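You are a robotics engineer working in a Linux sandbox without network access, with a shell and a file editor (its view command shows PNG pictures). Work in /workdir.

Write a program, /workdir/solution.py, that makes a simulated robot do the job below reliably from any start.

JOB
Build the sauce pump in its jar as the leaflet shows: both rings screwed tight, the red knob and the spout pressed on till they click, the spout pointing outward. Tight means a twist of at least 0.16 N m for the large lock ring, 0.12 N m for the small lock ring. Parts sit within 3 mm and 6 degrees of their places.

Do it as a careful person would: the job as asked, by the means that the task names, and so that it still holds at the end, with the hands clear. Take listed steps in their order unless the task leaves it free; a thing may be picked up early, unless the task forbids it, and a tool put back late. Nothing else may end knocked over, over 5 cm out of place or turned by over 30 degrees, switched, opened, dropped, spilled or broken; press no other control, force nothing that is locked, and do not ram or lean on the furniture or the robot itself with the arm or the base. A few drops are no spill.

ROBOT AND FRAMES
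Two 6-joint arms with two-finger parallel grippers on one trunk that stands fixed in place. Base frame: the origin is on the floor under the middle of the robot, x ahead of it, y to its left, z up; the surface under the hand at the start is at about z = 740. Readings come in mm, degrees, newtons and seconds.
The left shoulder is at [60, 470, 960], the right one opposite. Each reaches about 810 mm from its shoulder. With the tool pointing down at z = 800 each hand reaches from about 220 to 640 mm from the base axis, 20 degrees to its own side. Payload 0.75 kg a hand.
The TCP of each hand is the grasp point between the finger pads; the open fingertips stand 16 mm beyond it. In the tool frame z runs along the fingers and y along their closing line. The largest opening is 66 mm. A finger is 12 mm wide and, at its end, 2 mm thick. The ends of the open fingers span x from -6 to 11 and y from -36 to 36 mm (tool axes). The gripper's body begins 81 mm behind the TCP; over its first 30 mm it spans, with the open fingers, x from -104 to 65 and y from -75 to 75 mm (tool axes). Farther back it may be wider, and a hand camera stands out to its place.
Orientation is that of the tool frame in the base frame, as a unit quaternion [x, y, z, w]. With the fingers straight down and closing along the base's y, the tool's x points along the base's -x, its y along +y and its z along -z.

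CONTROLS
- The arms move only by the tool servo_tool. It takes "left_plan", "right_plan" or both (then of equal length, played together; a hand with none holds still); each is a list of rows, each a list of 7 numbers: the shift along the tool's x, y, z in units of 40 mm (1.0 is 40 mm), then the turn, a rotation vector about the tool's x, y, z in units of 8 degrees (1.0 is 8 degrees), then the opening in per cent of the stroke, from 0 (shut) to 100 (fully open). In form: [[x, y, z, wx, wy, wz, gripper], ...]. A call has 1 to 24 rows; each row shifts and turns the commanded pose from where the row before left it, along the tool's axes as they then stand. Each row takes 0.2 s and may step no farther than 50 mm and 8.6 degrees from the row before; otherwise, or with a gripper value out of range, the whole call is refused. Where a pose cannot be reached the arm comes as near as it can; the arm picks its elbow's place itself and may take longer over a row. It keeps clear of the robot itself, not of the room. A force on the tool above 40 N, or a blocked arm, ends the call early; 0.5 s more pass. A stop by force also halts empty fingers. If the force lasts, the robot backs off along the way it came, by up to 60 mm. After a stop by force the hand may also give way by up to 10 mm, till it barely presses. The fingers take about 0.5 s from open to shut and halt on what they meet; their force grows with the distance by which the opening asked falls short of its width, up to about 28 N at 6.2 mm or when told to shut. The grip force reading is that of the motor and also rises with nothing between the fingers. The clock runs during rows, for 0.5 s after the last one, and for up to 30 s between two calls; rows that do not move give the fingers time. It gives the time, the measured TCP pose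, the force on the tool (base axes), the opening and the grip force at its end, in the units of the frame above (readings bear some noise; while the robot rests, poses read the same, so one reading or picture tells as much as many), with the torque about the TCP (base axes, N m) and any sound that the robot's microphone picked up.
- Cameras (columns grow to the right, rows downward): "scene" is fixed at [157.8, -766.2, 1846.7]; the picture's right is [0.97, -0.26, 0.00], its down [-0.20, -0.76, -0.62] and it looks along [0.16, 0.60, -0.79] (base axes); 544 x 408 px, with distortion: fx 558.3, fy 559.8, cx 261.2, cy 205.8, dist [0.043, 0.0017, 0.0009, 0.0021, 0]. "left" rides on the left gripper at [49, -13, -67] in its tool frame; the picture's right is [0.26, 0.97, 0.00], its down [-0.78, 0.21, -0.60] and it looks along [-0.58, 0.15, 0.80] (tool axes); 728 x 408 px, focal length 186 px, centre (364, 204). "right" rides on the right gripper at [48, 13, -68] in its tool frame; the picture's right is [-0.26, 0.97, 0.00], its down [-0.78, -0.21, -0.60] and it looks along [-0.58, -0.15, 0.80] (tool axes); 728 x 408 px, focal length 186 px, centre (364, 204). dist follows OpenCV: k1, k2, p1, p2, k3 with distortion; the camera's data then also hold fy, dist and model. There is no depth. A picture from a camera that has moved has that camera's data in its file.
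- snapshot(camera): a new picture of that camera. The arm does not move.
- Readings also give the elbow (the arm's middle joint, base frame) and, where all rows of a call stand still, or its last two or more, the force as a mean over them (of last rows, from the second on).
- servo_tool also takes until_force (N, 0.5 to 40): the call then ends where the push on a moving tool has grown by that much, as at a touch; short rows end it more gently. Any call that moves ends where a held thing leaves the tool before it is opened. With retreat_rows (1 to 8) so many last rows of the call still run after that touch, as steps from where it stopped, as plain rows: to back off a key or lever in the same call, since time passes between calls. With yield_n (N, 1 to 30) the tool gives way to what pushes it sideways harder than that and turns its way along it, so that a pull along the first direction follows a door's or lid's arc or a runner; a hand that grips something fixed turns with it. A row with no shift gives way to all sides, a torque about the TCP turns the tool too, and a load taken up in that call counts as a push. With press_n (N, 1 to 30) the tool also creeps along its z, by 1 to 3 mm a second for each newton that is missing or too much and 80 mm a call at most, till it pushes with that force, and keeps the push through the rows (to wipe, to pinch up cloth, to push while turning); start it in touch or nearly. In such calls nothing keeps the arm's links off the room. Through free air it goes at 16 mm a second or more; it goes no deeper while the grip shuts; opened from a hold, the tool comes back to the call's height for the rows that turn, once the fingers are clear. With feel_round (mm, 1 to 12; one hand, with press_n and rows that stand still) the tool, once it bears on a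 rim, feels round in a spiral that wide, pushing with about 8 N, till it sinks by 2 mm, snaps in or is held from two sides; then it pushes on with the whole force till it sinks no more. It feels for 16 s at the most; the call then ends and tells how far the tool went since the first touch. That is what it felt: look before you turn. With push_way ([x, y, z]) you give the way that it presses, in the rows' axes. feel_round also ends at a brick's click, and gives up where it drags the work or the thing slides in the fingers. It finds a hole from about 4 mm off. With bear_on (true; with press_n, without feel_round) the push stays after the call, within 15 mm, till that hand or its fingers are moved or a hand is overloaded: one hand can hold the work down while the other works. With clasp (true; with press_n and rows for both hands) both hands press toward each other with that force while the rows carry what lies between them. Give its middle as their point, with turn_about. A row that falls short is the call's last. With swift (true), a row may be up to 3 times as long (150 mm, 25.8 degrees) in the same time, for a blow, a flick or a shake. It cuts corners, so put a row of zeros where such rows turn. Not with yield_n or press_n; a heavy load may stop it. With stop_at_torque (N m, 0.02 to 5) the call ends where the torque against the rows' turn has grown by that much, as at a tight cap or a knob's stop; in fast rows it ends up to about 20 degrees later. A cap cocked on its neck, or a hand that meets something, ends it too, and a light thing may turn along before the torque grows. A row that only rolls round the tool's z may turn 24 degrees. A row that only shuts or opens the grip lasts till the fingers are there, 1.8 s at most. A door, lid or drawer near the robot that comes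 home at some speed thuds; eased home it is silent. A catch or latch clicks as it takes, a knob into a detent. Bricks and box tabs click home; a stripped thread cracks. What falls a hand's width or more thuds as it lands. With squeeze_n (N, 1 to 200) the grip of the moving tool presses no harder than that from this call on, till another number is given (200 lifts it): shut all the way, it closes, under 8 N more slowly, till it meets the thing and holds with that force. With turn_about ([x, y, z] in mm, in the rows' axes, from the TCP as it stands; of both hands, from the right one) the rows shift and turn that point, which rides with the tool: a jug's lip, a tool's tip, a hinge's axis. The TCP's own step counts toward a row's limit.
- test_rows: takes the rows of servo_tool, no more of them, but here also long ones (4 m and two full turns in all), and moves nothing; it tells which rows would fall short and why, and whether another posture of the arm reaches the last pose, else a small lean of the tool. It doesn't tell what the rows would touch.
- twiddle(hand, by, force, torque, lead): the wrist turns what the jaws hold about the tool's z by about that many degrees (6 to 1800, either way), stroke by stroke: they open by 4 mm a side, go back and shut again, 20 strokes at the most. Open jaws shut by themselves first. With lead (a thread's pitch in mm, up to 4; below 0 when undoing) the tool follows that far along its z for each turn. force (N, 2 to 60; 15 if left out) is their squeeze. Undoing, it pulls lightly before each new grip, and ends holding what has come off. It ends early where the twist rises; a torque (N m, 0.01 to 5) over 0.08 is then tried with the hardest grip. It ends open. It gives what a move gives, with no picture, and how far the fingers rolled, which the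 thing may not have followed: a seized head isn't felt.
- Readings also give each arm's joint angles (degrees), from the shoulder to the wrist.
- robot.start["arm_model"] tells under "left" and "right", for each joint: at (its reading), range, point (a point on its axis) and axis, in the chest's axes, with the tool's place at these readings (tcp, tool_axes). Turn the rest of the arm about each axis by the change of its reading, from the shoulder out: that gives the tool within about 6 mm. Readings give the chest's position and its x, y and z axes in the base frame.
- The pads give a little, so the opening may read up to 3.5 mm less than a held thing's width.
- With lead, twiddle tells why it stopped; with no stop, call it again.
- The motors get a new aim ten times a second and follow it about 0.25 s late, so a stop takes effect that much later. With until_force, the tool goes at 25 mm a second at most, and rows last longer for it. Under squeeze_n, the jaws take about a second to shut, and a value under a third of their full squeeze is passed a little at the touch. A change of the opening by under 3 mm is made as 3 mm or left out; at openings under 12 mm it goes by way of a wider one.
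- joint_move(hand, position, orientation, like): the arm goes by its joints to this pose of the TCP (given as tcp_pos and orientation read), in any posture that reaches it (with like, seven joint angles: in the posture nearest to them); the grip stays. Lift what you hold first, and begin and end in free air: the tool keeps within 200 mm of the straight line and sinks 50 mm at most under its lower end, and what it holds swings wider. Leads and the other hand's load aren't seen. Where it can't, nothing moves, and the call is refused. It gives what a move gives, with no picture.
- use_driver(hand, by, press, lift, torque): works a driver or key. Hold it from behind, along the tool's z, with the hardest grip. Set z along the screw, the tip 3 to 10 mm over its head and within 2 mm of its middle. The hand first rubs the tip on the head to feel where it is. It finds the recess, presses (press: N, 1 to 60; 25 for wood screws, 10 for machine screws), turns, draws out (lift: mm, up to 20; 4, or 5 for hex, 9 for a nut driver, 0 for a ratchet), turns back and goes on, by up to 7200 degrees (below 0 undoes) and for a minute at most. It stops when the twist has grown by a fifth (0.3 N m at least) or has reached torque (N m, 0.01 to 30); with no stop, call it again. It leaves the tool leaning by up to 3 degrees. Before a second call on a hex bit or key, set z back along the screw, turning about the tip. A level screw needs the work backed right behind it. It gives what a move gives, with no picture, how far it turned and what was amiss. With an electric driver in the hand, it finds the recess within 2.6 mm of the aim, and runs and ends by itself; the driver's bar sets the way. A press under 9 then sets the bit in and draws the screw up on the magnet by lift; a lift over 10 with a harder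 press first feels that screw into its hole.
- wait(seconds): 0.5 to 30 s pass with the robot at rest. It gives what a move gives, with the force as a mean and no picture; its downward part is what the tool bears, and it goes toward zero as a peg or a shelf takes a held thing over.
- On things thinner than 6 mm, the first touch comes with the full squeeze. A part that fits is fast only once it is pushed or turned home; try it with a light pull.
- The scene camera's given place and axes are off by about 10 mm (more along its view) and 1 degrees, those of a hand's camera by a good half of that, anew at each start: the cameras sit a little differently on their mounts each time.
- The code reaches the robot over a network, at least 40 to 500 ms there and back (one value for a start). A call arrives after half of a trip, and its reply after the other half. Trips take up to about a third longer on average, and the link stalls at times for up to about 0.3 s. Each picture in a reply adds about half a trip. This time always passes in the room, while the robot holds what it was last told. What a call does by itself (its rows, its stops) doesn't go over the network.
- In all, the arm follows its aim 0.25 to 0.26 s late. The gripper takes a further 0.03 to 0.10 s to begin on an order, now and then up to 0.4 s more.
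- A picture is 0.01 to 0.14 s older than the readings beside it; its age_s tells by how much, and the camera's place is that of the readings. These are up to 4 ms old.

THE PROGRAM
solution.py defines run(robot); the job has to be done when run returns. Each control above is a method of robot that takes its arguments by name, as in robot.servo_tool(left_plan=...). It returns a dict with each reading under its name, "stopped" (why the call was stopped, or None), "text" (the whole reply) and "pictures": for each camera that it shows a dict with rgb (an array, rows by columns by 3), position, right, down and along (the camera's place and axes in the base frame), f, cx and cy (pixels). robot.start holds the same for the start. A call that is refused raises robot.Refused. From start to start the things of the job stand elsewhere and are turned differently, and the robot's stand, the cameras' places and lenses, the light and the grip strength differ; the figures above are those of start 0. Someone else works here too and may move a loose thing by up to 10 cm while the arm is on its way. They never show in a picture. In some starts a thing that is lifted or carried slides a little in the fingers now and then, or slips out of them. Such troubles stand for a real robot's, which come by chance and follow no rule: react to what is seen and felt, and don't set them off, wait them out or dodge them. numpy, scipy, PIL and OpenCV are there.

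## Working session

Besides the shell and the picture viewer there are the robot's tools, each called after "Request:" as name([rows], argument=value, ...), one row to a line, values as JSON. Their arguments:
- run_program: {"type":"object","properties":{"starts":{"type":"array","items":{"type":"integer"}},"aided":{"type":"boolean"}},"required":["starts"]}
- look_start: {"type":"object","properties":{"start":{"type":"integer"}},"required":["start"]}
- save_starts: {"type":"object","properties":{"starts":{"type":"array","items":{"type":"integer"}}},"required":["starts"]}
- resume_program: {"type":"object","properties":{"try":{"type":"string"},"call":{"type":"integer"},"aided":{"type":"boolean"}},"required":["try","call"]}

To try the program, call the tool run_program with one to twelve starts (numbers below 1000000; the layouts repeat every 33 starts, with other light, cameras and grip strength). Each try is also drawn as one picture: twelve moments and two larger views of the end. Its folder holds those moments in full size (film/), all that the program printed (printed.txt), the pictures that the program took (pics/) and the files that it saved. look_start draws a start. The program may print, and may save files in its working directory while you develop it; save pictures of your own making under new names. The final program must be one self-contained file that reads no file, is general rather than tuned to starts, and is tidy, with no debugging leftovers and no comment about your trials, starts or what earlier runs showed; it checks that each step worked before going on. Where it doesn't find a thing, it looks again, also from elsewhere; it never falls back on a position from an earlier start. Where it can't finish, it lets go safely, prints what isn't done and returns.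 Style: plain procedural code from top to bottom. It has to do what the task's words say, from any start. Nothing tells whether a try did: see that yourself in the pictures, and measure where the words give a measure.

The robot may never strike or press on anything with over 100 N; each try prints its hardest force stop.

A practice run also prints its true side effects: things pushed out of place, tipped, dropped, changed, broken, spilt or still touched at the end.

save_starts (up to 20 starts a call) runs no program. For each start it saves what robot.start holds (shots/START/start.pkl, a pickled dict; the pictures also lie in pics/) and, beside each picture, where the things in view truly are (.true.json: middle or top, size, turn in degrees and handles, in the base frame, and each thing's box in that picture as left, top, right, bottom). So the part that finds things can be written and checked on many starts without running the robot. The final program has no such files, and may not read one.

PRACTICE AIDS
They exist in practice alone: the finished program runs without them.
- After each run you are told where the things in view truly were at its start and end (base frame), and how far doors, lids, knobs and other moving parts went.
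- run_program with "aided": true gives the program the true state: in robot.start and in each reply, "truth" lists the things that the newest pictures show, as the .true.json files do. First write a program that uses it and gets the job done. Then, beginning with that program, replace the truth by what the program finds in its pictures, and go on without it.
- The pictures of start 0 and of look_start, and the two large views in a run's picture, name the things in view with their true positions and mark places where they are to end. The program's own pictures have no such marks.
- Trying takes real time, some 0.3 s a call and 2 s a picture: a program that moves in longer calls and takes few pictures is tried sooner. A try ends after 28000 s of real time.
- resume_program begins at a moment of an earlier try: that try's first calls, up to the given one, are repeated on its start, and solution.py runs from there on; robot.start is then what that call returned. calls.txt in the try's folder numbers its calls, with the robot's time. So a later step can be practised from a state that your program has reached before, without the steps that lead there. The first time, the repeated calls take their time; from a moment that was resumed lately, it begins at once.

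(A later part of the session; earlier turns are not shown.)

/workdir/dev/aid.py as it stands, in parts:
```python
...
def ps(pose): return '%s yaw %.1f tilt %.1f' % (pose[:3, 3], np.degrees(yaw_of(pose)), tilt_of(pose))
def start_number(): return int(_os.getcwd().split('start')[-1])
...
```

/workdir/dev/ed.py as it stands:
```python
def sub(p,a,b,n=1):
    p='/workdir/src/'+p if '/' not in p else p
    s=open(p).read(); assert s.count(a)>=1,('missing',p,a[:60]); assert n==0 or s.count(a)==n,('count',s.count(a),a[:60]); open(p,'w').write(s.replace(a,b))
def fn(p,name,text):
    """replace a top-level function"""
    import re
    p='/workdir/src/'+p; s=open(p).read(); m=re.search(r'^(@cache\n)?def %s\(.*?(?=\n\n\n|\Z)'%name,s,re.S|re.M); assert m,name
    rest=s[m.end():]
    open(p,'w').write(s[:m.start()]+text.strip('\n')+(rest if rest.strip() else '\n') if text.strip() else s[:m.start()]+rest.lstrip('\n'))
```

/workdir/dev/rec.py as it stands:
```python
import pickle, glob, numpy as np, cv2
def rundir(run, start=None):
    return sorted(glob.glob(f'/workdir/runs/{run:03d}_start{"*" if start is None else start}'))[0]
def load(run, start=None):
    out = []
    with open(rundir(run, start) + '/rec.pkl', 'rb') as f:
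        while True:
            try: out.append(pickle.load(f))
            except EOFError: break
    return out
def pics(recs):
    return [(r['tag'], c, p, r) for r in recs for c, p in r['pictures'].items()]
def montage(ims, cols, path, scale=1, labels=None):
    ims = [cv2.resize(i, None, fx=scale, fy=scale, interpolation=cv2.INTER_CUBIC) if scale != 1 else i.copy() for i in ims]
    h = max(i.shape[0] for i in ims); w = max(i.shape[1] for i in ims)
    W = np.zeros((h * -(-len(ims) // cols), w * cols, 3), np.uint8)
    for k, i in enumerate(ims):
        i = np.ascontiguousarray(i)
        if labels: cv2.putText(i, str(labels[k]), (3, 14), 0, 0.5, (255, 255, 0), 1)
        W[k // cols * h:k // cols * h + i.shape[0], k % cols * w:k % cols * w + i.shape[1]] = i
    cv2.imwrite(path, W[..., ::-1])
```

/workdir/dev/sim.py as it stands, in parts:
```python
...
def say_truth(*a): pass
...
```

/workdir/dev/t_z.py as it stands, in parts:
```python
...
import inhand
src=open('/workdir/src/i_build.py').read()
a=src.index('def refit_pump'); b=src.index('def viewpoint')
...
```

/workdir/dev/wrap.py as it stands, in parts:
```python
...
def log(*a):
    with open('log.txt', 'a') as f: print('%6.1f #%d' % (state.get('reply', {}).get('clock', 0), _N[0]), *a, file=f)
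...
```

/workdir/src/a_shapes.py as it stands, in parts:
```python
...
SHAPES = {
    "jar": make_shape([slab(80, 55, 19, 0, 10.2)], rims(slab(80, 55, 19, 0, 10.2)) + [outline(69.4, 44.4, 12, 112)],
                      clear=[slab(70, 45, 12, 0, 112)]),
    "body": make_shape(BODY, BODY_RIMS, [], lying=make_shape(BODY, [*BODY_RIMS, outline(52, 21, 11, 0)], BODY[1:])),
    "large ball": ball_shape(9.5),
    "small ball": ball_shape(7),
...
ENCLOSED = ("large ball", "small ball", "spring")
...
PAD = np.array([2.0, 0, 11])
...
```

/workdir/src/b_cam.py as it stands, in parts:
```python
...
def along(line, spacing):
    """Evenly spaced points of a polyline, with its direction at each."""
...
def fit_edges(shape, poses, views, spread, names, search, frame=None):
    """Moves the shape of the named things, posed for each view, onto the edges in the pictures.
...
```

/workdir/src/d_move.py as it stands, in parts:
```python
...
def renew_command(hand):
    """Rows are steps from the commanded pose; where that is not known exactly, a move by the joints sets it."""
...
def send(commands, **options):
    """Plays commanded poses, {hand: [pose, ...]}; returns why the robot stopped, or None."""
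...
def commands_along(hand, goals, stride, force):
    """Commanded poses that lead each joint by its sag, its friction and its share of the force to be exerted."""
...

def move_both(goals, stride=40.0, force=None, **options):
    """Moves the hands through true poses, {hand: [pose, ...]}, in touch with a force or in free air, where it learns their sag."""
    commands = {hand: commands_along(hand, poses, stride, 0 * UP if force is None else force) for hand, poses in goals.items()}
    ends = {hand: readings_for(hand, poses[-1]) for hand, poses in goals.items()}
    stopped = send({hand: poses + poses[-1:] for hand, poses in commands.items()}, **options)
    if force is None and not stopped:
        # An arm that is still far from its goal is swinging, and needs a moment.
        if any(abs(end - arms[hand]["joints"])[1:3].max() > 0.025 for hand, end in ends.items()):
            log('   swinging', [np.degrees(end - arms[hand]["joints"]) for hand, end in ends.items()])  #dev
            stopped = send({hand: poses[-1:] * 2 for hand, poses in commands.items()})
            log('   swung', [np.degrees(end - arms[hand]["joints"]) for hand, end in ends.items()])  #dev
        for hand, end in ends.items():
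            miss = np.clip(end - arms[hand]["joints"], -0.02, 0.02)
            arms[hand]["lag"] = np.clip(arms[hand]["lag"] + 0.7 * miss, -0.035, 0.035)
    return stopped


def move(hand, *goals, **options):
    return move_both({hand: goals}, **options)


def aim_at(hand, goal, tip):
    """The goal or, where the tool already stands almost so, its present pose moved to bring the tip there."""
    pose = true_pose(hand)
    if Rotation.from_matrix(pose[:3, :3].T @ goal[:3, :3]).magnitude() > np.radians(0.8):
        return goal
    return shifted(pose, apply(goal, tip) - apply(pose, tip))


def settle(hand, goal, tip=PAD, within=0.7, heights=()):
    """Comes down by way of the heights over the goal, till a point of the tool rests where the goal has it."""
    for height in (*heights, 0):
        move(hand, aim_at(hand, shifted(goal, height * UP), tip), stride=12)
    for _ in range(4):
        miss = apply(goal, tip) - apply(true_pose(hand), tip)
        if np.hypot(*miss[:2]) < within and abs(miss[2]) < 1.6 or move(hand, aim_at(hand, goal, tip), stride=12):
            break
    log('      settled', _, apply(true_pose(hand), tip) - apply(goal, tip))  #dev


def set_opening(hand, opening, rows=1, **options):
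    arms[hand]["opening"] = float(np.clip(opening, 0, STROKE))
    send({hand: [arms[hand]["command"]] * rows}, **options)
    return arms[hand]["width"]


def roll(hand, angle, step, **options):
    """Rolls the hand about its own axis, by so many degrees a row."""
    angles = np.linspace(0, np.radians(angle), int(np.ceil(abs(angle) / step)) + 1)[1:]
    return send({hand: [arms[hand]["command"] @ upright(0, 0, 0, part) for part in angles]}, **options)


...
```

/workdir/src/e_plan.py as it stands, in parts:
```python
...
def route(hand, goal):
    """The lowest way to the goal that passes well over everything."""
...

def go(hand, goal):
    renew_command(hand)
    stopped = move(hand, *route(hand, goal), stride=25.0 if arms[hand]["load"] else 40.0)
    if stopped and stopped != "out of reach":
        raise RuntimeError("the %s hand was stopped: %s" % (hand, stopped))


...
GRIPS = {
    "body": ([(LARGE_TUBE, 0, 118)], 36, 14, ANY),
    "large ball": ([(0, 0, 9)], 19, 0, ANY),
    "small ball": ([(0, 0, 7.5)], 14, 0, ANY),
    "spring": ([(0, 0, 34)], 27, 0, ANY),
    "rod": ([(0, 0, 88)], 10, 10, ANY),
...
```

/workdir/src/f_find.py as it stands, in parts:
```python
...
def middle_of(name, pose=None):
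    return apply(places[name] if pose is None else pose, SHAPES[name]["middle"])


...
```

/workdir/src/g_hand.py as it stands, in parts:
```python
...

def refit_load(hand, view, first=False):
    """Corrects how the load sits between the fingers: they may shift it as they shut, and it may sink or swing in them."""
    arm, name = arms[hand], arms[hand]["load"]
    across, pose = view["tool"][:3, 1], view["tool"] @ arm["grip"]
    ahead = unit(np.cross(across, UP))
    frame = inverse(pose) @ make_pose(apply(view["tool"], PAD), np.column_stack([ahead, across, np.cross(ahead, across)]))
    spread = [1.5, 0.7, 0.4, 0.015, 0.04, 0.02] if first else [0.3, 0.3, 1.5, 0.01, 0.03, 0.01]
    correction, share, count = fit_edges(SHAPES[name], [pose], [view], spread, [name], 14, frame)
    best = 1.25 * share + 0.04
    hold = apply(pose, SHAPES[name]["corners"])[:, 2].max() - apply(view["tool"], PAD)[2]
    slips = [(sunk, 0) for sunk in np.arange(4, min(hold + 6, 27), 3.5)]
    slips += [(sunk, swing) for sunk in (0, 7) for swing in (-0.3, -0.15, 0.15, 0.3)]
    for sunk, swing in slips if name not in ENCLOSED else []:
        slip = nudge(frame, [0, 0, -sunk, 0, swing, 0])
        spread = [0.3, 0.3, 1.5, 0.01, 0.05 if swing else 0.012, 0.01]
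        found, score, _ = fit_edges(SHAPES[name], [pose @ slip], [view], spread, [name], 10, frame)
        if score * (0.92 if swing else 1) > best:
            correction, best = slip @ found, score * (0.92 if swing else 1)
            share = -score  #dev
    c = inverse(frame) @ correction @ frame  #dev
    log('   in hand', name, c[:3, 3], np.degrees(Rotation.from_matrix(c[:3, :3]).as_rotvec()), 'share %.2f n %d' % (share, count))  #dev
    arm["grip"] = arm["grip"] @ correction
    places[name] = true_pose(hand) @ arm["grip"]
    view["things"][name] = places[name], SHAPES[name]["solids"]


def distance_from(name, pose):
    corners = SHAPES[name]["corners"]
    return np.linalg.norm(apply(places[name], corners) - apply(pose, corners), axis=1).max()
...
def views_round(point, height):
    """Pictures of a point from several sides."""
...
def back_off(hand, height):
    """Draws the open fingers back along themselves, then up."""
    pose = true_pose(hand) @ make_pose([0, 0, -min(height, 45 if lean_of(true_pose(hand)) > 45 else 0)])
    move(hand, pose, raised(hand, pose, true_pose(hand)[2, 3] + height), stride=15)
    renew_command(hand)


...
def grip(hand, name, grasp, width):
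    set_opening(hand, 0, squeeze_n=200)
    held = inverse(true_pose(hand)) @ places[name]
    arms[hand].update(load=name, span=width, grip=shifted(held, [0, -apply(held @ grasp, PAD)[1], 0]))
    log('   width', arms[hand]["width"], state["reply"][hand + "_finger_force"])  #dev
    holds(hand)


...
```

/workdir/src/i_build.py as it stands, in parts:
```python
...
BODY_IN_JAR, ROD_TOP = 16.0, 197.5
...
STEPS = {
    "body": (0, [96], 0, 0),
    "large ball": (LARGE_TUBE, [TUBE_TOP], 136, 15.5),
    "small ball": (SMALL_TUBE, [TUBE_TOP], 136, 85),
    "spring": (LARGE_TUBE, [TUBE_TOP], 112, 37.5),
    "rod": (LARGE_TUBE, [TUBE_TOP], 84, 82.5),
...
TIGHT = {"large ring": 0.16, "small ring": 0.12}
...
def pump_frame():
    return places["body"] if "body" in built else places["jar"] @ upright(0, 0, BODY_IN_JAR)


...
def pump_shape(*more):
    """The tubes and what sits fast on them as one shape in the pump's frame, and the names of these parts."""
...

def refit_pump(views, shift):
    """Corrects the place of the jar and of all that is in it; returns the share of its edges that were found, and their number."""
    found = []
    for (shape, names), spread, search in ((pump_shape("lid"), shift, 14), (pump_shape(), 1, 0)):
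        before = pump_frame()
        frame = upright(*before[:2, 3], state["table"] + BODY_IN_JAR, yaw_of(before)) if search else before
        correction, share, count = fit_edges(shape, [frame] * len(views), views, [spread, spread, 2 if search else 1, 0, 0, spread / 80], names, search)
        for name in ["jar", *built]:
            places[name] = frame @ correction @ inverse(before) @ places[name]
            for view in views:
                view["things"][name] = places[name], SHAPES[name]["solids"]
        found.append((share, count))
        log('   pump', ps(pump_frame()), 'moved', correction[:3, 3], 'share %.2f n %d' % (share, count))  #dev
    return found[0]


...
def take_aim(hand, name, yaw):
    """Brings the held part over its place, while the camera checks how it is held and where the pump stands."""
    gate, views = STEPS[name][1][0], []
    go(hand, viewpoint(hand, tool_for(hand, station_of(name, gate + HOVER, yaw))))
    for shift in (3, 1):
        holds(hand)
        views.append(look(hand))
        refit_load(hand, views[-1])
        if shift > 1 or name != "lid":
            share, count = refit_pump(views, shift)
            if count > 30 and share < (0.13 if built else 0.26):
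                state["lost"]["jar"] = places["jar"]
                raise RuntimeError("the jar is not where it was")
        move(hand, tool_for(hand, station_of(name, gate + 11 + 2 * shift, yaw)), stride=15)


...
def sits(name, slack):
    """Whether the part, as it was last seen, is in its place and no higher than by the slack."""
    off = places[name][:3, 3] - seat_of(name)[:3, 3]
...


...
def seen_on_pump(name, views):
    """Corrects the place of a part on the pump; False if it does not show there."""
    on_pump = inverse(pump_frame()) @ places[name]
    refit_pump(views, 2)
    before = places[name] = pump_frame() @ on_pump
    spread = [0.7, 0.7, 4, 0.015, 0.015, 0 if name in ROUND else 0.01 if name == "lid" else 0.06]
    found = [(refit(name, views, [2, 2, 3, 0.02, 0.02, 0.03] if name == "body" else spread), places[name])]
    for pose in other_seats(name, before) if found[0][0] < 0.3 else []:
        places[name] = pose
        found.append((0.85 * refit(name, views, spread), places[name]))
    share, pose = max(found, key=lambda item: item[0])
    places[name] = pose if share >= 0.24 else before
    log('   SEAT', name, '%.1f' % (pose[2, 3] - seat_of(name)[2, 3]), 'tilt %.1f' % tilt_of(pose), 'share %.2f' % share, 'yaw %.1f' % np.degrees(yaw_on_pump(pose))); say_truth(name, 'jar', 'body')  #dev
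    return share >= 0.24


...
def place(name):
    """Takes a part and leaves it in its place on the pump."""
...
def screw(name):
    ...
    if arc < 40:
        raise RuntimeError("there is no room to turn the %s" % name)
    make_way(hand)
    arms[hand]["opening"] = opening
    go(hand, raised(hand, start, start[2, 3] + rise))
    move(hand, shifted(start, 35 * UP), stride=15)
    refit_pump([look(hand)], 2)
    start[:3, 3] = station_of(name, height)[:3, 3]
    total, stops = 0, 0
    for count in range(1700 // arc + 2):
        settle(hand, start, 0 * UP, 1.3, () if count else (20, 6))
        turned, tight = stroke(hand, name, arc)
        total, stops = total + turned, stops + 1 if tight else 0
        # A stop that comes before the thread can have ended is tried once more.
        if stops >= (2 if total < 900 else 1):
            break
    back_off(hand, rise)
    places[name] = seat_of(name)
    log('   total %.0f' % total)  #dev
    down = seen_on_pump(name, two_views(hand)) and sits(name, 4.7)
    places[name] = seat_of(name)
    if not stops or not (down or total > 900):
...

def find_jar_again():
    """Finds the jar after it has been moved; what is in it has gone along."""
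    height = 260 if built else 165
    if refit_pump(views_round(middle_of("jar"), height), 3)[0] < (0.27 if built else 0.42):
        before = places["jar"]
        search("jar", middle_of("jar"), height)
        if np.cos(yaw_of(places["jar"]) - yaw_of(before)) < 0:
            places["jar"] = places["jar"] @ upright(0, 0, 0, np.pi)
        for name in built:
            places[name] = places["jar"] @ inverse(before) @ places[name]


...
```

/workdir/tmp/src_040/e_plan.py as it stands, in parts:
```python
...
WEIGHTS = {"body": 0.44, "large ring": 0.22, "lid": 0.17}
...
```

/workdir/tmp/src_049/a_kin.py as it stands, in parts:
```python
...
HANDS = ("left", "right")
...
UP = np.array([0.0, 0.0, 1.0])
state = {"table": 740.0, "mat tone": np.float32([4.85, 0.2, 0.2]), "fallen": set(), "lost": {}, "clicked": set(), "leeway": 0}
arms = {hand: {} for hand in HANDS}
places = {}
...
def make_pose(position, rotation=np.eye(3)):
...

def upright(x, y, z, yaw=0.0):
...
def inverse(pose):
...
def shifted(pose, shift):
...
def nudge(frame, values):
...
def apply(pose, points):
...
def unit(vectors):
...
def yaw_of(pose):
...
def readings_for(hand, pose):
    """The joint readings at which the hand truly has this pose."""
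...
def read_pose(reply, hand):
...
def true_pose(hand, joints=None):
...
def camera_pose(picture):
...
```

```bash
cd /workdir; cp -r src tmp/src_051; cd dev; cat > _e.py <<'EOF'
from ed import *
fn('g_hand.py','refit_load','''
def refit_load(hand, view, first=False):
    """Corrects how the load sits between the fingers: they may shift it as they shut, and it may sink or swing in them."""
    arm, name = arms[hand], arms[hand]["load"]
    across, pose = view["tool"][:3, 1], view["tool"] @ arm["grip"]
    ahead = unit(np.cross(across, UP))
    frame = inverse(pose) @ make_pose(apply(view["tool"], PAD), np.column_stack([ahead, across, np.cross(ahead, across)]))
    spread = [1.5, 0.7, 0.4, 0.015, 0.04, 0.02] if first else [0.3, 0.3, 1.5, 0.01, 0.03, 0.01]
    correction, share, count = fit_edges(SHAPES[name], [pose], [view], spread, [name], 14, frame)
    hold = apply(pose, SHAPES[name]["corners"])[:, 2].max() - apply(view["tool"], PAD)[2]
    slips, best = [(sunk, 0) for sunk in np.arange(4, min(hold + 6, 27), 3.5)], 1.25 * share + 0.04
    if share < 0.75 * arm["share"] or first and name in WEIGHTS:
        slips += [(sunk, swing) for sunk in (0, 7) for swing in (-0.3, -0.15, 0.15, 0.3)]
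    mark = ''  #dev
    for sunk, swing in slips if name not in ENCLOSED else []:
        slip = nudge(frame, [0, 0, -sunk, 0, swing, 0])
        spread = [0.3, 0.3, 1.5, 0.01, 0.05 if swing else 0.012, 0.01]
        found, score, points = fit_edges(SHAPES[name], [pose @ slip], [view], spread, [name], 10, frame)
        score *= min((points + 10) / (count + 1), 1) * (0.92 if swing else 1)
        if score > best:
            correction, share, best = slip @ found, score, score
            mark = '-'  #dev
    c = inverse(frame) @ correction @ frame  #dev
    log('   in hand', name, c[:3, 3], np.degrees(Rotation.from_matrix(c[:3, :3]).as_rotvec()), 'share %s%.2f n %d' % (mark, share, count))  #dev
    arm.update(grip=arm["grip"] @ correction, share=share)
    places[name] = true_pose(hand) @ arm["grip"]
    view["things"][name] = places[name], SHAPES[name]["solids"]
''')
sub('g_hand.py','arms[hand].update(load=name, span=width, grip=','arms[hand].update(load=name, span=width, share=0, grip=')
fn('d_move.py','move_both','''
def move_both(goals, stride=40.0, force=None):
    """Moves the hands through true poses, {hand: [pose, ...]}, in touch with a force or in free air, where it learns their sag."""
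    commands = {hand: commands_along(hand, poses, stride, 0 * UP if force is None else force) for hand, poses in goals.items()}
    ends = {hand: readings_for(hand, poses[-1]) for hand, poses in goals.items()}
    stopped = send({hand: poses + poses[-1:] for hand, poses in commands.items()})
    if force is not None or stopped == "out of reach":
        return stopped
    if stopped:
        raise RuntimeError(stopped)
    for hand, end in ends.items():
        miss = np.clip(end - arms[hand]["joints"], -0.02, 0.02)
        arms[hand]["lag"] = np.clip(arms[hand]["lag"] + 0.7 * miss, -0.035, 0.035)
    return None
''')
sub('d_move.py','''    for _ in range(4):
        miss = apply(goal, tip) - apply(true_pose(hand), tip)
        if np.hypot(*miss[:2]) < within and abs(miss[2]) < 1.6 or move(hand, aim_at(hand, goal, tip), stride=12):
            break
    log('      settled', _,''','''    for count in range(4):
        miss = apply(goal, tip) - apply(true_pose(hand), tip)
        if count and np.linalg.norm(miss) > 9:
            raise RuntimeError("the %s hand does not get to its place" % hand)
        if np.hypot(*miss[:2]) < within and abs(miss[2]) < 1.6 or move(hand, aim_at(hand, goal, tip), stride=12):
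            break
    log('      settled', count,''')
fn('e_plan.py','go','''
def go(hand, goal):
    renew_command(hand)
    move(hand, *route(hand, goal), stride=25.0 if arms[hand]["load"] else 40.0)
''')
fn('i_build.py','refit_pump','''
def shift_pump(motion):
    """Moves the known place of the jar, and of all that sits in it."""
    loose = [name for name in STEPS if name in places and name not in (*built, *(arm["load"] for arm in arms.values()))]
    for name in ["jar", *built, *(name for name in loose if sits(name, 12))]:
        places[name] = motion @ places[name]


def refit_pump(views, shift, least=0.125):
    """Corrects the place of the jar and the pump, if at least this share of their edges shows near there."""
    for (shape, names), spread, search in ((pump_shape("lid"), shift, 14), (pump_shape(), 1, 0)):
        before = pump_frame()
        frame = upright(*before[:2, 3], state["table"] + BODY_IN_JAR, yaw_of(before)) if search else before
        correction, share, count = fit_edges(shape, [frame] * len(views), views, [spread, spread, 2 if search else 1, 0, 0, spread / 80], names, search)
        log('   pump', ps(frame @ correction), 'moved', correction[:3, 3], 'share %.2f n %d' % (share, count))  #dev
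        if search and count > 30 and share < least * (1 if built else 2):
            state["lost"]["jar"] = places["jar"]
            raise RuntimeError("the jar is not where it was")
        shift_pump(frame @ correction @ inverse(before))
        for view in views:
            view["things"].update({name: (places[name], SHAPES[name]["solids"]) for name in ["jar", *built]})
''')
sub('i_build.py','''            share, count = refit_pump(views, shift)
            if count > 30 and share < (0.13 if built else 0.26):
                state["lost"]["jar"] = places["jar"]
                raise RuntimeError("the jar is not where it was")
''','''            refit_pump(views, shift)
''')
sub('i_build.py','''    on_pump = inverse(pump_frame()) @ places[name]
    refit_pump(views, 2)
    before = places[name] = pump_frame() @ on_pump
''','''    refit_pump(views, 2)
    before = places[name]
''')
fn('i_build.py','find_jar_again','''
def find_jar_again():
    """Finds the jar after it has been moved; what is in it has gone along."""
    before, height = places["jar"], 260 if built else 165
    search("jar", middle_of("jar"), height)
    found, places["jar"] = places["jar"], before
    if np.cos(yaw_of(found) - yaw_of(before)) < 0:
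        found = found @ upright(0, 0, 0, np.pi)
    shift_pump(found @ inverse(before))
    refit_pump(views_round(middle_of("jar"), height), 3)
''')
fn('i_build.py','stroke','''
def stroke(hand, name, arc, free):
    """Turns a ring by up to the arc, slowly beyond the free part of it, and rolls back open.

    Returns how far it turned and whether it took the full twist.
    """
    before, middle = arms[hand]["joints"][5], true_pose(hand)[:3, 3]
    if abs(set_opening(hand, 0, squeeze_n=20) - GRIPS[name][1]) > 5:
        raise RuntimeError("the %s is not between the fingers" % name)
    rest = state["reply"][hand + "_moment"][2]  #dev
    stopped = any(roll(hand, angle, step, stop_at_torque=1.4 * TIGHT[name]) for angle, step in ((free, 16), (arc - free, 4)) if angle)
    log('   stroke %.0f' % np.degrees(arms[hand]["joints"][5] - before), stopped and 'stopped', 'moment', rest, state["reply"][hand + "_moment"], arms[hand]["force"], arms[hand]["width"]); say_truth(name, 'jar')  #dev
    tight = False
    if stopped:
        set_opening(hand, 0, squeeze_n=200)
    for _ in range(16 if stopped else 0):
        # Fingers that slip on a tight ring walk the hand off it.
        if tight or np.linalg.norm((true_pose(hand)[:3, 3] - middle)[:2]) > 4:
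            break
        roll(hand, 1.5, 1)
        log('   more %.1f' % np.degrees(arms[hand]["joints"][5] - before), state["reply"][hand + "_moment"], true_pose(hand)[:3, 3] - middle)  #dev
        tight = state["reply"][hand + "_moment"][2] > 1.8 * TIGHT[name]
    turned = np.degrees(arms[hand]["joints"][5] - before)
    set_opening(hand, GRIPS[name][1] + 10)
    if np.linalg.norm((true_pose(hand)[:3, 3] - middle)[:2]) > 2.5:
        back_off(hand, 28)
    roll(hand, -turned, 23)
    return turned, tight
''')
sub('i_build.py','''    total, stops = 0, 0
    for count in range(1700 // arc + 2):
        settle(hand, start, 0 * UP, 1.3, () if count else (20, 6))
        turned, tight = stroke(hand, name, arc)
        total, stops = total + turned, stops + 1 if tight else 0
''','''    total, stops, free = 0, 0, 980
    for _ in range(1300 // arc + 6):
        settle(hand, start, 0 * UP, 1.3, (20, 6) if true_pose(hand)[2, 3] > start[2, 3] + 15 else ())
        turned, tight = stroke(hand, name, arc, np.clip(free - total, 0, arc))
        total, stops, free = total + turned, stops + 1 if tight else 0, free if turned > arc - 10 else 0
''')
EOF
python3 _e.py; cd ..; grep -n "options" src/*.py | cut -c1-150; sed -n '/^def locate/,/^def find_parts/p' src/f_find.py
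```

```text
src/d_move.py:68:def send(commands, **options):
src/d_move.py:76:        reply = take_readings(state["robot"].servo_tool(**plans, **options))
src/d_move.py:136:def move(hand, *goals, **options):
src/d_move.py:137:    return move_both({hand: goals}, **options)
src/d_move.py:161:def set_opening(hand, opening, rows=1, **options):
src/d_move.py:163:    send({hand: [arms[hand]["command"]] * rows}, **options)
src/d_move.py:167:def roll(hand, angle, step, **options):
src/d_move.py:170:    return send({hand: [arms[hand]["command"] @ upright(0, 0, 0, part) for part in angles]}, **options)
src/e_plan.py:224:    options = [(slant_cost(place @ grasp) + swing_cost(name, grasp), grasp, width)
src/e_plan.py:226:    for slant, grasp, width in sorted(options, key=lambda option: option[0]):
src/h_jar.py:58:    jar, options = places["jar"], []
src/h_jar.py:67:                options.append((cost + len(names) + np.linalg.norm(shift) / 200 + 1 + 3 * slid, shift, names))
src/h_jar.py:68:    for cost, shift, names in sorted(options, key=lambda option: option[0]):
def locate(name, scan):
    """The likely places of a part by its colours and its edges, each as (score, pose), the best first."""
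    found = [candidate for poses in rests(name) for candidate in candidates(scan, name, poses)]
    if name == "lid":
        found += [(score, pose @ upright(0, 0, 0, np.pi)) for score, pose in found]
    fitted = [(0.0, upright(*scan["grid"].mean((0, 1))))]
    for score, pose in found:
        if score > 0.55 * max(other for other, _ in found):
            views = best_views(scan["views"], middle_of(name, pose), 7)
            for _ in range(1 + (name in state["fallen"])):
                correction, share, _ = fit_edges(SHAPES[name], [pose] * len(views), views, resting_spread(name, 3, 3), [name], 8)
                pose = pose @ correction
            DBG.append((name, score, share, pose))  #dev
            fitted.append((score * share, pose))
    return sorted(fitted, key=lambda item: -item[0])


def find_parts(views):
```

```bash
cd /workdir; python3 - <<'EOF'
import glob,re
import numpy as np
for d in sorted(glob.glob('runs/051*_start*')):
    L=open(d+'/log.txt').read().splitlines(); o=[]
    for a,b in zip(L,L[1:]):
        if 'swinging' in a and 'swung' in b:
            f=lambda l:np.array(re.findall(r'-?\d+\.\d*',l.split('array',1)[1]),float)
            o.append('%.1f>%.1f'%(abs(f(a)[1:3]).max(),abs(f(b)[1:3]).max()))
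    print(d[9:],' '.join(o))
EOF
sed -n '1,/^def locate/p' src/f_find.py | cut -c1-160
```

```text
start140 3.0>3.0 1.6>1.6 2.2>2.1
start153 1.6>1.6 2.0>1.8 1.8>1.8 1.4>1.4 2.2>2.3 2.8>2.7 1.5>1.6 2.2>2.1 1.7>1.7 1.8>1.9
start156 2.3>1.8 1.7>1.2 3.2>3.0 2.1>1.7
start167 1.5>1.2 2.0>2.0 1.6>1.5 1.6>1.6 1.8>1.4 2.0>1.9 1.7>1.7 2.4>2.1 1.6>1.5 2.2>1.4 2.1>2.0
start168 1.5>1.4 1.6>1.5 2.3>2.2 1.6>1.6 1.6>1.6 1.8>1.7 2.1>1.8 2.1>2.0 1.6>1.5
start170 1.6>2.0 1.5>1.5 1.6>1.6 1.7>1.7 1.9>1.9 1.5>1.5 1.8>1.8 1.5>1.5
# ---------------------------------------------------------------- finding things

MAT, RED, YELLOW, BLUE, DARK, METAL = np.eye(6, dtype=np.float32)
BENCH = (200, 780), (-520, 620)
CELL = 2.0


def ramp(values, zero, one):
    return np.clip((values - zero) / (one - zero), 0, 1)


def colours(view):
    """For each pixel, how much it looks like mat, red, yellow, blue, black and bare metal."""
    if "colours" not in view:
        tone = tones(view)
        green = (tone[..., 1] > 0.06) & (tone[..., 2] > 0.06) & (finger_mask(view) > 0) & (tone[..., 0] > 4.2)
        state["mat tone"] = np.median(tone[green], 0) if green.sum() > 2000 else state["mat tone"]
        bright, over_red, over_blue = (tone - state["mat tone"]).transpose(2, 0, 1)
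        red = ramp(over_red, -0.5, -0.7) * ramp(over_blue + 0.5 * over_red, 0.05, -0.15)
        yellow = ramp(over_blue, 0.07, 0.24) * ramp(over_red, -0.1, -0.25) * (1 - red)
        blue = ramp(over_blue, -0.3, -0.45)
        plain = (1 - red) * (1 - yellow) * (1 - blue) * ramp(over_red, -0.5, -0.4)
        grey = np.maximum(ramp(over_red, -0.07, -0.16), ramp(bright, 0.25, 0.45))
        dark = plain * ramp(bright, -0.25, -0.5) * np.maximum(grey, ramp(bright, -0.6, -0.9))
        metal = plain * grey * ramp(bright, -0.25, 0)
        mat = plain * (1 - grey) * ramp(bright, -0.9, -0.6)
        view["colours"] = (255 * np.dstack([mat, red, yellow, blue, dark, metal])).astype(np.uint8)
    return view["colours"]


def colours_at(view, points):
    """What the view shows at a grid of points, and how much that counts."""
    pixels, rays = project(view, points), view["pose"][:3, 3] - points
    seen = cv2.remap(finger_mask(view), pixels.astype(np.float32), None, cv2.INTER_NEAREST)
    weight = seen * (300 * rays[..., 2].clip(0) / (rays ** 2).sum(-1)) ** 4
    return sample(colours(view), pixels) / np.float32(255), weight.astype(np.float32).clip(0, 2)


def make_scan(views, xs, ys, cell=CELL):
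    """A grid on the bench to search in."""
    grid = np.dstack(np.meshgrid(np.arange(*xs, cell), np.arange(*ys, cell), [state["table"]], indexing="ij"))
    return {"views": views, "grid": grid, "layers": {}}


def layer(scan, height):
    """The mean colours that the views show on a level plane; no colour where none sees it."""
    if height not in scan["layers"]:
        total, weights = 0, 1e-3
        for view in scan["views"]:
            found, weight = colours_at(view, scan["grid"] + height * UP)
            total, weights = total + found * weight[..., None], weights + weight
        scan["layers"][height] = total / weights[..., None]
    return scan["layers"][height]


def beside(line, distance):
    points = along(np.array(line, float), 5)
    return np.vstack([points[:, :3] + side * distance * np.cross(points[:, 3:], [0, 1, 0]) for side in (1, -1)])


# How each part looks: groups of points on and round it, each with the colours expected there.
COLLAR_SIGNS = [(circle(9, 10), YELLOW), (circle(17, 8), 1 - YELLOW), (circle(2, 10), 1 - 0.6 * YELLOW)]
SIGNS = {
    "lid": [(outline(67, 42, 12, 9), DARK), (outline(77, 52, 16, 6), 1 - DARK), (outline(53, 21, 10, 22), DARK)],
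    "jar": [(outline(76, 51, 17, 10), DARK), (outline(86, 61, 22, 3), 1 - DARK), (outline(55, 30, 25, 12), DARK + METAL)],
    "body": [(circle(16.4, TUBE_TOP, LARGE_TUBE), METAL), (circle(9, TUBE_TOP, LARGE_TUBE), DARK + YELLOW),
             (circle(10.2, TUBE_TOP, SMALL_TUBE), METAL), (circle(4, TUBE_TOP, SMALL_TUBE), DARK + YELLOW),
             (outline(48, 17, 11, 14), METAL)],
    "drying block": [(outline(75, 20, 3, 20), BLUE), (outline(88, 33, 8, 14), 1 - BLUE)],
    "knob": [(circle(17, 17), RED), (circle(6, 21), RED), (circle(26, 14), 1 - RED)],
    "rod": [(circle(11, 10), RED), (circle(19, 7), 1 - RED), (circle(1.5, 115), 0.3 + 0.7 * METAL)],
    "bush": [(circle(13, 10), BLUE), (circle(24, 8), 1 - BLUE)],
    "first collar": COLLAR_SIGNS,
    "second collar": COLLAR_SIGNS,
    "spout": [(beside(SPOUT_BEND[:5], 1), METAL), (beside(SPOUT_BEND[4:], 1), METAL), (beside(SPOUT_BEND, 13), 1 - METAL),
              (beside([(0, 0, 18), (0, 0, 28)], 5), 1 - MAT - 0.7 * METAL), (beside([(0, 0, 2), (0, 0, 12)], 2), METAL + 0.3 * MAT)],
    "large ring": [(circle(14, 28), METAL), (circle(20, 28), METAL), (circle(4, 28), DARK + MAT), (circle(29, 28), 1 - METAL)],
    "small ring": [(circle(14.5, 15), METAL), (circle(7, 15), DARK + MAT), (circle(21, 15), 1 - METAL)],
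    "spring": [(circle(12, 44), METAL), (circle(9, 30), METAL), (circle(9, 12), METAL), (circle(21, 44), 1 - METAL),
               (circle(24, 6), 1 - METAL)],
    "large ball": [(circle(2, 15), METAL), (circle(6, 14), METAL), (circle(14, 14), 1 - METAL)],
    "small ball": [(circle(2.5, 11), METAL), (circle(9.5, 11), 1 - METAL), (circle(14, 11), 1 - METAL)],
}


# A part that has fallen over lies at one of these tilts, and shows the colours of its pieces.
ON_SIDE = {
    "body": ((91, -91, 81, -81), [METAL] * 3),
    "spring": ((90,), [METAL]),
    "rod": ((95,), [RED, METAL]),
    "bush": ((124, 64), [BLUE] * 3),
    "large ring": ((90,), [METAL]),
    "small ring": ((90,), [METAL]),
    "first collar": ((90,), [YELLOW]),
    "second collar": ((90,), [YELLOW]),
}


def signs_of(name, pose):
    if name not in ON_SIDE or tilt_of(pose) < 45:
        return SIGNS[name]
    signs = []
    for piece, colour in zip(SHAPES[name]["solids"], ON_SIDE[name][1]):
        axis, radius = [ring.mean(0) for ring in piece["rings"]], np.ptp(piece["rings"][0][:, 0]) / 2
        signs += [(beside(axis, radius / 4), colour), (beside(axis, radius + 8), 1 - colour)]
    return signs


def lowered(name, rotation):
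    """The part turned so, with its lowest point at no height."""
    return make_pose(-(SHAPES[name]["corners"] @ rotation[2]).min() * UP, rotation)


def resting(name, tilt, pitch=0):
    return lowered(name, turn(0, np.radians(tilt)) @ turn(1, np.radians(pitch)))


def bench_rests(name):
    """The ways in which a part lies on the bare bench when it has not fallen over."""
    return [resting(name, tilt) for tilt in ((101, -101) if name == "spout" else (0,))]


def rests(name):
    """The ways in which a part may lie, in groups of like poses; after a fall it may lie on its side or on another thing."""
    fallen, on_lid = name in state["fallen"], (115, 128) if "lid" in built else ()
    if name == "spout":
        standing = [make_pose([0, 0, 6], turn(0, np.radians(tilt)) @ turn(1, 0.5)) for tilt in (25, 50, -25, -50)]
        groups = [[pose for rest in group for pose in turns_of(rest, range(0, 360, 6))] for group in (bench_rests(name), standing)]
    else:
        groups = [turns_of(np.eye(4), [0] if name in ROUND else range(0, 360 if name == "body" else 180, 4))]
    if fallen and name in ON_SIDE:
        groups += [turns_of(resting(name, tilt), range(0, 360, 6)) for tilt in ON_SIDE[name][0]]
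    levels = [(0, 9, 18), on_lid] if fallen else [(0, 9, 18) if "ball" in name else (0,)]
    groups = [[shifted(pose, height * UP) for height in heights for pose in group] for group in groups for heights in levels if heights]
    for tilt in range(-72, 73, 16) if fallen and name == "spout" else []:
        pitches = np.linspace(0, 360, round(20 * np.cos(np.radians(tilt))), endpoint=False)
        groups.append([pose for pitch in pitches for pose in turns_of(resting(name, tilt, pitch), range(0, 360, 10))])
    return groups


def likeness(scan, name, rest):
    """How well the part's signs match at each cell of the scan."""
    score, (rows, columns) = 1, scan["grid"].shape[:2]
    signs = signs_of(name, rest)
    for points, colour in signs:
        total, points = np.zeros((rows, columns), np.float32), points[:: 1 + len(points) // 24]
        for x, y, z in np.round(apply(rest, points) / [CELL, CELL, 3]).astype(int):
            key = max(z, 0), colour.tobytes()
            if key not in scan:
                found = layer(scan, 3 * key[0])
                scan[key] = np.pad(found @ colour + max(colour[0], 0.2) * (1 - found.sum(2)).clip(0), 80, "edge")
            total += scan[key][80 + x:, 80 + y:][:rows, :columns]
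        score = score * total / len(points)
    return score ** (2 / len(signs))


def openness(scan):
    """How likely a stray part is to lie at each cell: hardly at the edge of the open mat, and not beyond it."""
    if "openness" not in scan:
        free = state["open mat"].query(scan["grid"])[0] < 6
        scan["openness"] = free * ramp(CELL * ndimage.distance_transform_edt(free), -25, 35)
    return scan["openness"]


def candidates(scan, name, poses):
    """The best distinct places for a part in one of the poses by its colours, as (score, pose)."""
    best, which = 0, 0
    for k, rest in enumerate(poses):
        score = likeness(scan, name, rest)
        best, which = np.maximum(best, score), np.where(score > best, k, which)
    if name in GRIPS and name != "lid":
        best = best * ramp(ndimage.grey_closing(ndimage.uniform_filter(layer(scan, 3) @ MAT, 10), int(130 / CELL)), 0.3, 0.6)
    if "open mat" in state:
        best = best * openness(scan)
    if poses[0][2, 3] > 100:
        best = best * (np.linalg.norm(scan["grid"] - places["jar"][:3, 3], axis=2) < 90)
    found, best = [], best / (1 + (scan["grid"][..., 1] / 620) ** 8)
    for _ in range(12):
        cell = np.unravel_index(best.argmax(), best.shape)
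        found.append((best[cell], shifted(poses[which[cell]], scan["grid"][cell])))
        best = best * (np.linalg.norm(scan["grid"] - scan["grid"][cell], axis=2) > 20)
    return [(score, pose) for score, pose in found if not overlaps(name, pose)][:6]


def match(name, view):
    """How well the view shows the part's colours at its place; what is out of sight tells nothing either way."""
    score, signs = 1, signs_of(name, places[name])
    for points, colour in signs:
        shown, weight = colours_at(view, apply(places[name], points)[None])
        score *= np.where(weight > 0, shown @ colour, 0.65).mean()
    return score ** (2 / len(signs))


def best_views(views, point, count):
    return sorted(views, key=lambda view: -colours_at(view, point[None, None])[1].item())[:count]


def middle_of(name, pose=None):
    return apply(places[name] if pose is None else pose, SHAPES[name]["middle"])


def resting_spread(name, shift, sink):
    """How far a thing that lies about may be from where it is thought to be."""
    if name == "spout" or name in state["fallen"] and "ball" not in name:
        return [shift, shift, sink, sink / 40, sink / 40, shift / 60]
    return [shift, shift, 2.0 if "ball" in name else 1.0, 0, 0, 0 if name in ROUND else shift / 100]


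def bed_down(name):
    """Takes a thing that lies about as it would on the bare bench to lie exactly so."""
    for rest in bench_rests(name):
        rest = upright(0, 0, state["table"], yaw_of(places[name])) @ rest
        shift = middle_of(name) - middle_of(name, rest)
        if rest[2, :3] @ places[name][2, :3] > 0.99 and abs(shift[2]) < 3:
            places[name] = shifted(rest, shift * [1, 1, 0])
            state["fallen"].discard(name)


def overlaps(name, pose):
    """Whether the part would lie inside one that is known."""
    centres = np.array([np.mean(piece["rings"], (0, 1)) for piece in SHAPES[name]["bulk"]])
    core = apply(pose, (skin(name) + centres[cKDTree(centres).query(skin(name))[1]]) / 2)
    others = [other for other in places if other != name and not (name == "jar" and other in built)]
    return any(np.mean(depth_in(apply(inverse(places[other]), core), SHAPES[other]["bulk"]) > 0) > 0.2 * (name == "spout") for other in others)


def locate(name, scan):
```

```bash
cd /workdir/dev; cat > t83.py <<'EOF'
from offl import *
import glob
for d in sorted(glob.glob('/workdir/runs/05[01]_start*'))+sorted(glob.glob('/workdir/runs/049_start*')):
    R=pickle.load(open(d+'/rec.pkl','rb')); out=[]
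    mount={h: inverse(read_pose(R[0],h))@camera_pose(R[0]['pictures'][h]) for h in HANDS}
    last=R[0]
    for r in R[1:]:
        if 'clock' in r: last=r; continue
        for h,p in r.get('pictures',{}).items():
            if h in HANDS:
                dd=np.linalg.norm((read_pose(last,h)@mount[h])[:3,3]-np.array(p['position']))
                if dd>1.5: out.append((r['n'],round(dd,1)))
    print(d[14:],[(a,float(b)) for a,b in out])
EOF
python3 t83.py 2>&1 | cut -c1-250
```

```text
Traceback (most recent call last):
  File "/workdir/dev/t83.py", line 5, in <module>
    mount={h: inverse(read_pose(R[0],h))@camera_pose(R[0]['pictures'][h]) for h in HANDS}
                                ~^^^
KeyError: 0
```

```bash
cd /workdir/dev; sed -i 's/R=pickle.load(open(d+.\/rec.pkl.,.rb.)); out/R=load(int(d[14:17]),int(d.split("start")[1])); out/' t83.py; python3 t83.py 2>&1 | cut -c1-250
```

```text
050_start133 [(36, 1.7), (282, 1.6), (660, 1.6), (672, 1.7)]
050_start134 [(389, 1.6)]
050_start135 []
050_start136 []
050_start137 [(36, 1.6), (39, 1.6), (474, 1.5), (653, 1.5), (665, 1.8), (698, 1.6)]
050_start138 [(796, 1.5)]
051_start140 [(36, 1.7), (564, 1.5), (572, 1.5), (574, 1.8)]
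051_start153 []
051_start156 [(448, 1.7), (450, 1.7), (561, 1.8), (563, 1.6), (571, 1.9), (573, 2.1), (619, 1.6)]
051_start167 [(126, 1.8)]
051_start168 [(33, 1.7), (39, 1.5), (236, 1.8), (474, 1.8), (476, 1.6), (489, 1.8), (491, 1.8), (579, 1.5), (582, 1.7), (597, 1.9)]
051_start170 []
049_start124 [(36, 1.8), (491, 1.8), (495, 1.7), (497, 1.9), (503, 1.8), (505, 1.7), (507, 2.1), (515, 2.0), (517, 2.0), (567, 2.0)]
049_start128 [(211, 4.0), (402, 1.8), (642, 1.6), (654, 1.6)]
049_start129 []
049_start130 [(82, 1.6), (340, 1.9)]
049_start131 [(590, 1.6), (606, 1.6)]
049_start141 [(36, 1.7), (133, 1.5), (366, 1.9), (581, 1.6), (583, 1.6), (589, 1.8), (593, 2.2), (595, 2.2), (603, 2.1), (605, 1.9)]
```

```bash
cd /workdir/dev; cat > _e.py <<'EOF'
from ed import *
sub('d_move.py','''    if stopped:
        raise RuntimeError(stopped)
    for hand, end in ends.items():''','''    if stopped:
        raise RuntimeError(stopped)
    # An arm that is still far from its goal may be swinging, and gets a moment more.
    if any(abs(end - arms[hand]["joints"])[1:3].max() > 0.03 for hand, end in ends.items()):
        send({hand: poses[-1:] * 2 for hand, poses in commands.items()})
    for hand, end in ends.items():''')
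sub('f_find.py','''    others = [other for other in places if other != name and not (name == "jar" and other in built)]
''','''    others = [other for other in places if other != name and not (name == "jar" and other in in_jar())]
''')
fn('i_build.py','shift_pump','''
def in_jar():
    """The parts that are built in, and one that has just been put in its place."""
    loose = [name for name in STEPS if name in places and name not in (*built, *(arm["load"] for arm in arms.values()))]
    return [*built, *(name for name in loose if sits(name, 12))]


def shift_pump(motion):
    for name in ["jar", *in_jar()]:
        places[name] = motion @ places[name]
''')
sub('f_find.py','''not (name == "jar" and other in in_jar())]''','''not (name == "jar" and "jar" in places and other in in_jar())]''')
EOF
python3 _e.py; cat > e24.py <<'EOF'
# practice only: the known place of the jar is falsified now and then, as if it had been moved
_rng = np.random.default_rng(start_number())
_when = {('screw', 'small ring'), ('take', 'bush'), ('take', 'small ball'), ('take_on_pump', 'spout'), ('take', 'knob')} if start_number() % 2 else {('screw', 'large ring'), ('take', 'lid'), ('take', 'first collar'), ('take', 'spring')}
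def _spoil(fname):
    real = globals()[fname]
    def spoiled(name, *more):
        if (fname, name) in _when:
            _when.discard((fname, name))
            a = _rng.uniform(0, 6.3); d = _rng.choice([14, 25, 45])
            motion = shifted(np.eye(4), [d * np.cos(a), d * np.sin(a), 0]) @ nudge(places['jar'], [0, 0, 0, 0, 0, _rng.uniform(-.2, .2)])
            log('INJECTED SHIFT', d, ps(places['jar'])); shift_pump(motion)
        return real(name, *more)
    globals()[fname] = spoiled
for _f in ('screw', 'take', 'take_on_pump'): _spoil(_f)
EOF
cd ..; dev/build.sh dev/e24.py; sed -n '/^def find_parts/,$p' src/f_find.py | cut -c1-170
```

```text
def find_parts(views):
    """Notes the places of the things that show clearly; returns guesses for the others."""
    scan, guesses = make_scan(views, *BENCH), {}
    for name in SIGNS:
        score, pose = locate(name, scan)[0]
        if score < 0.16:
            guesses[name] = pose
            continue
        places[name] = pose
        for view in views:
            view["things"][name] = pose, SHAPES[name]["solids"]
    return guesses


def find_clutter(views):
    """Maps the mat and, as points, the other things on it: space is free where pictures show mat through it."""
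    known = [(pose, SHAPES[name]["bulk"]) for name, pose in places.items()]
    views = [{**view, "clear": finger_mask(view) * mask_of(view, known)} for view in views]
    scan = make_scan(views, (140, 900), (-640, 720), 4)
    grid = scan["grid"]
    labels, _ = ndimage.label(ndimage.binary_opening(layer(scan, 2) @ MAT > 0.6, iterations=2))
    state["mat"] = ConvexHull(grid[labels == np.bincount(labels[labels > 0]).argmax()][:, :2]).equations
    standing, points = mat_margin(grid) > 8, []
    for height in range(3, 270, 12):
        found = [colours_at(view, grid + height * UP) for view in views]
        free = sum(((colour @ MAT > 0.7) - 0.2) * (weight > 0.002) for colour, weight in found)
        if height == 3:
            standing = ndimage.binary_opening(standing & (free < -0.5))
            state["free cells"] = grid[(mat_margin(grid) > 0) & ~ndimage.binary_dilation(standing, iterations=2)]
            labels, count = ndimage.label(standing)
            # Thin uprights escape the carving, so each large foot counts as bearing a post.
            feet = [grid[labels == k + 1] for k in range(count)]
            points += [foot.mean(0) + circle(6, z)[::4] for foot in feet if len(foot) > 70 for z in range(0, 160, 10)]
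        # Of a tall thing only the foot is sure to be as near as it looks.
        standing &= (free <= 0) & (np.roll(standing, 1, 0) | (height < 90))
        points.append(grid[standing & ~ndimage.binary_erosion(standing)] + height * UP)
    state["clutter"] = np.vstack(points)


def mat_margin(points):
    """How far inside the mat's edge the points are."""
    return -(points[..., :2] @ state["mat"][:, :2].T + state["mat"][:, 2]).max(-1)
DBG = []  #dev
```

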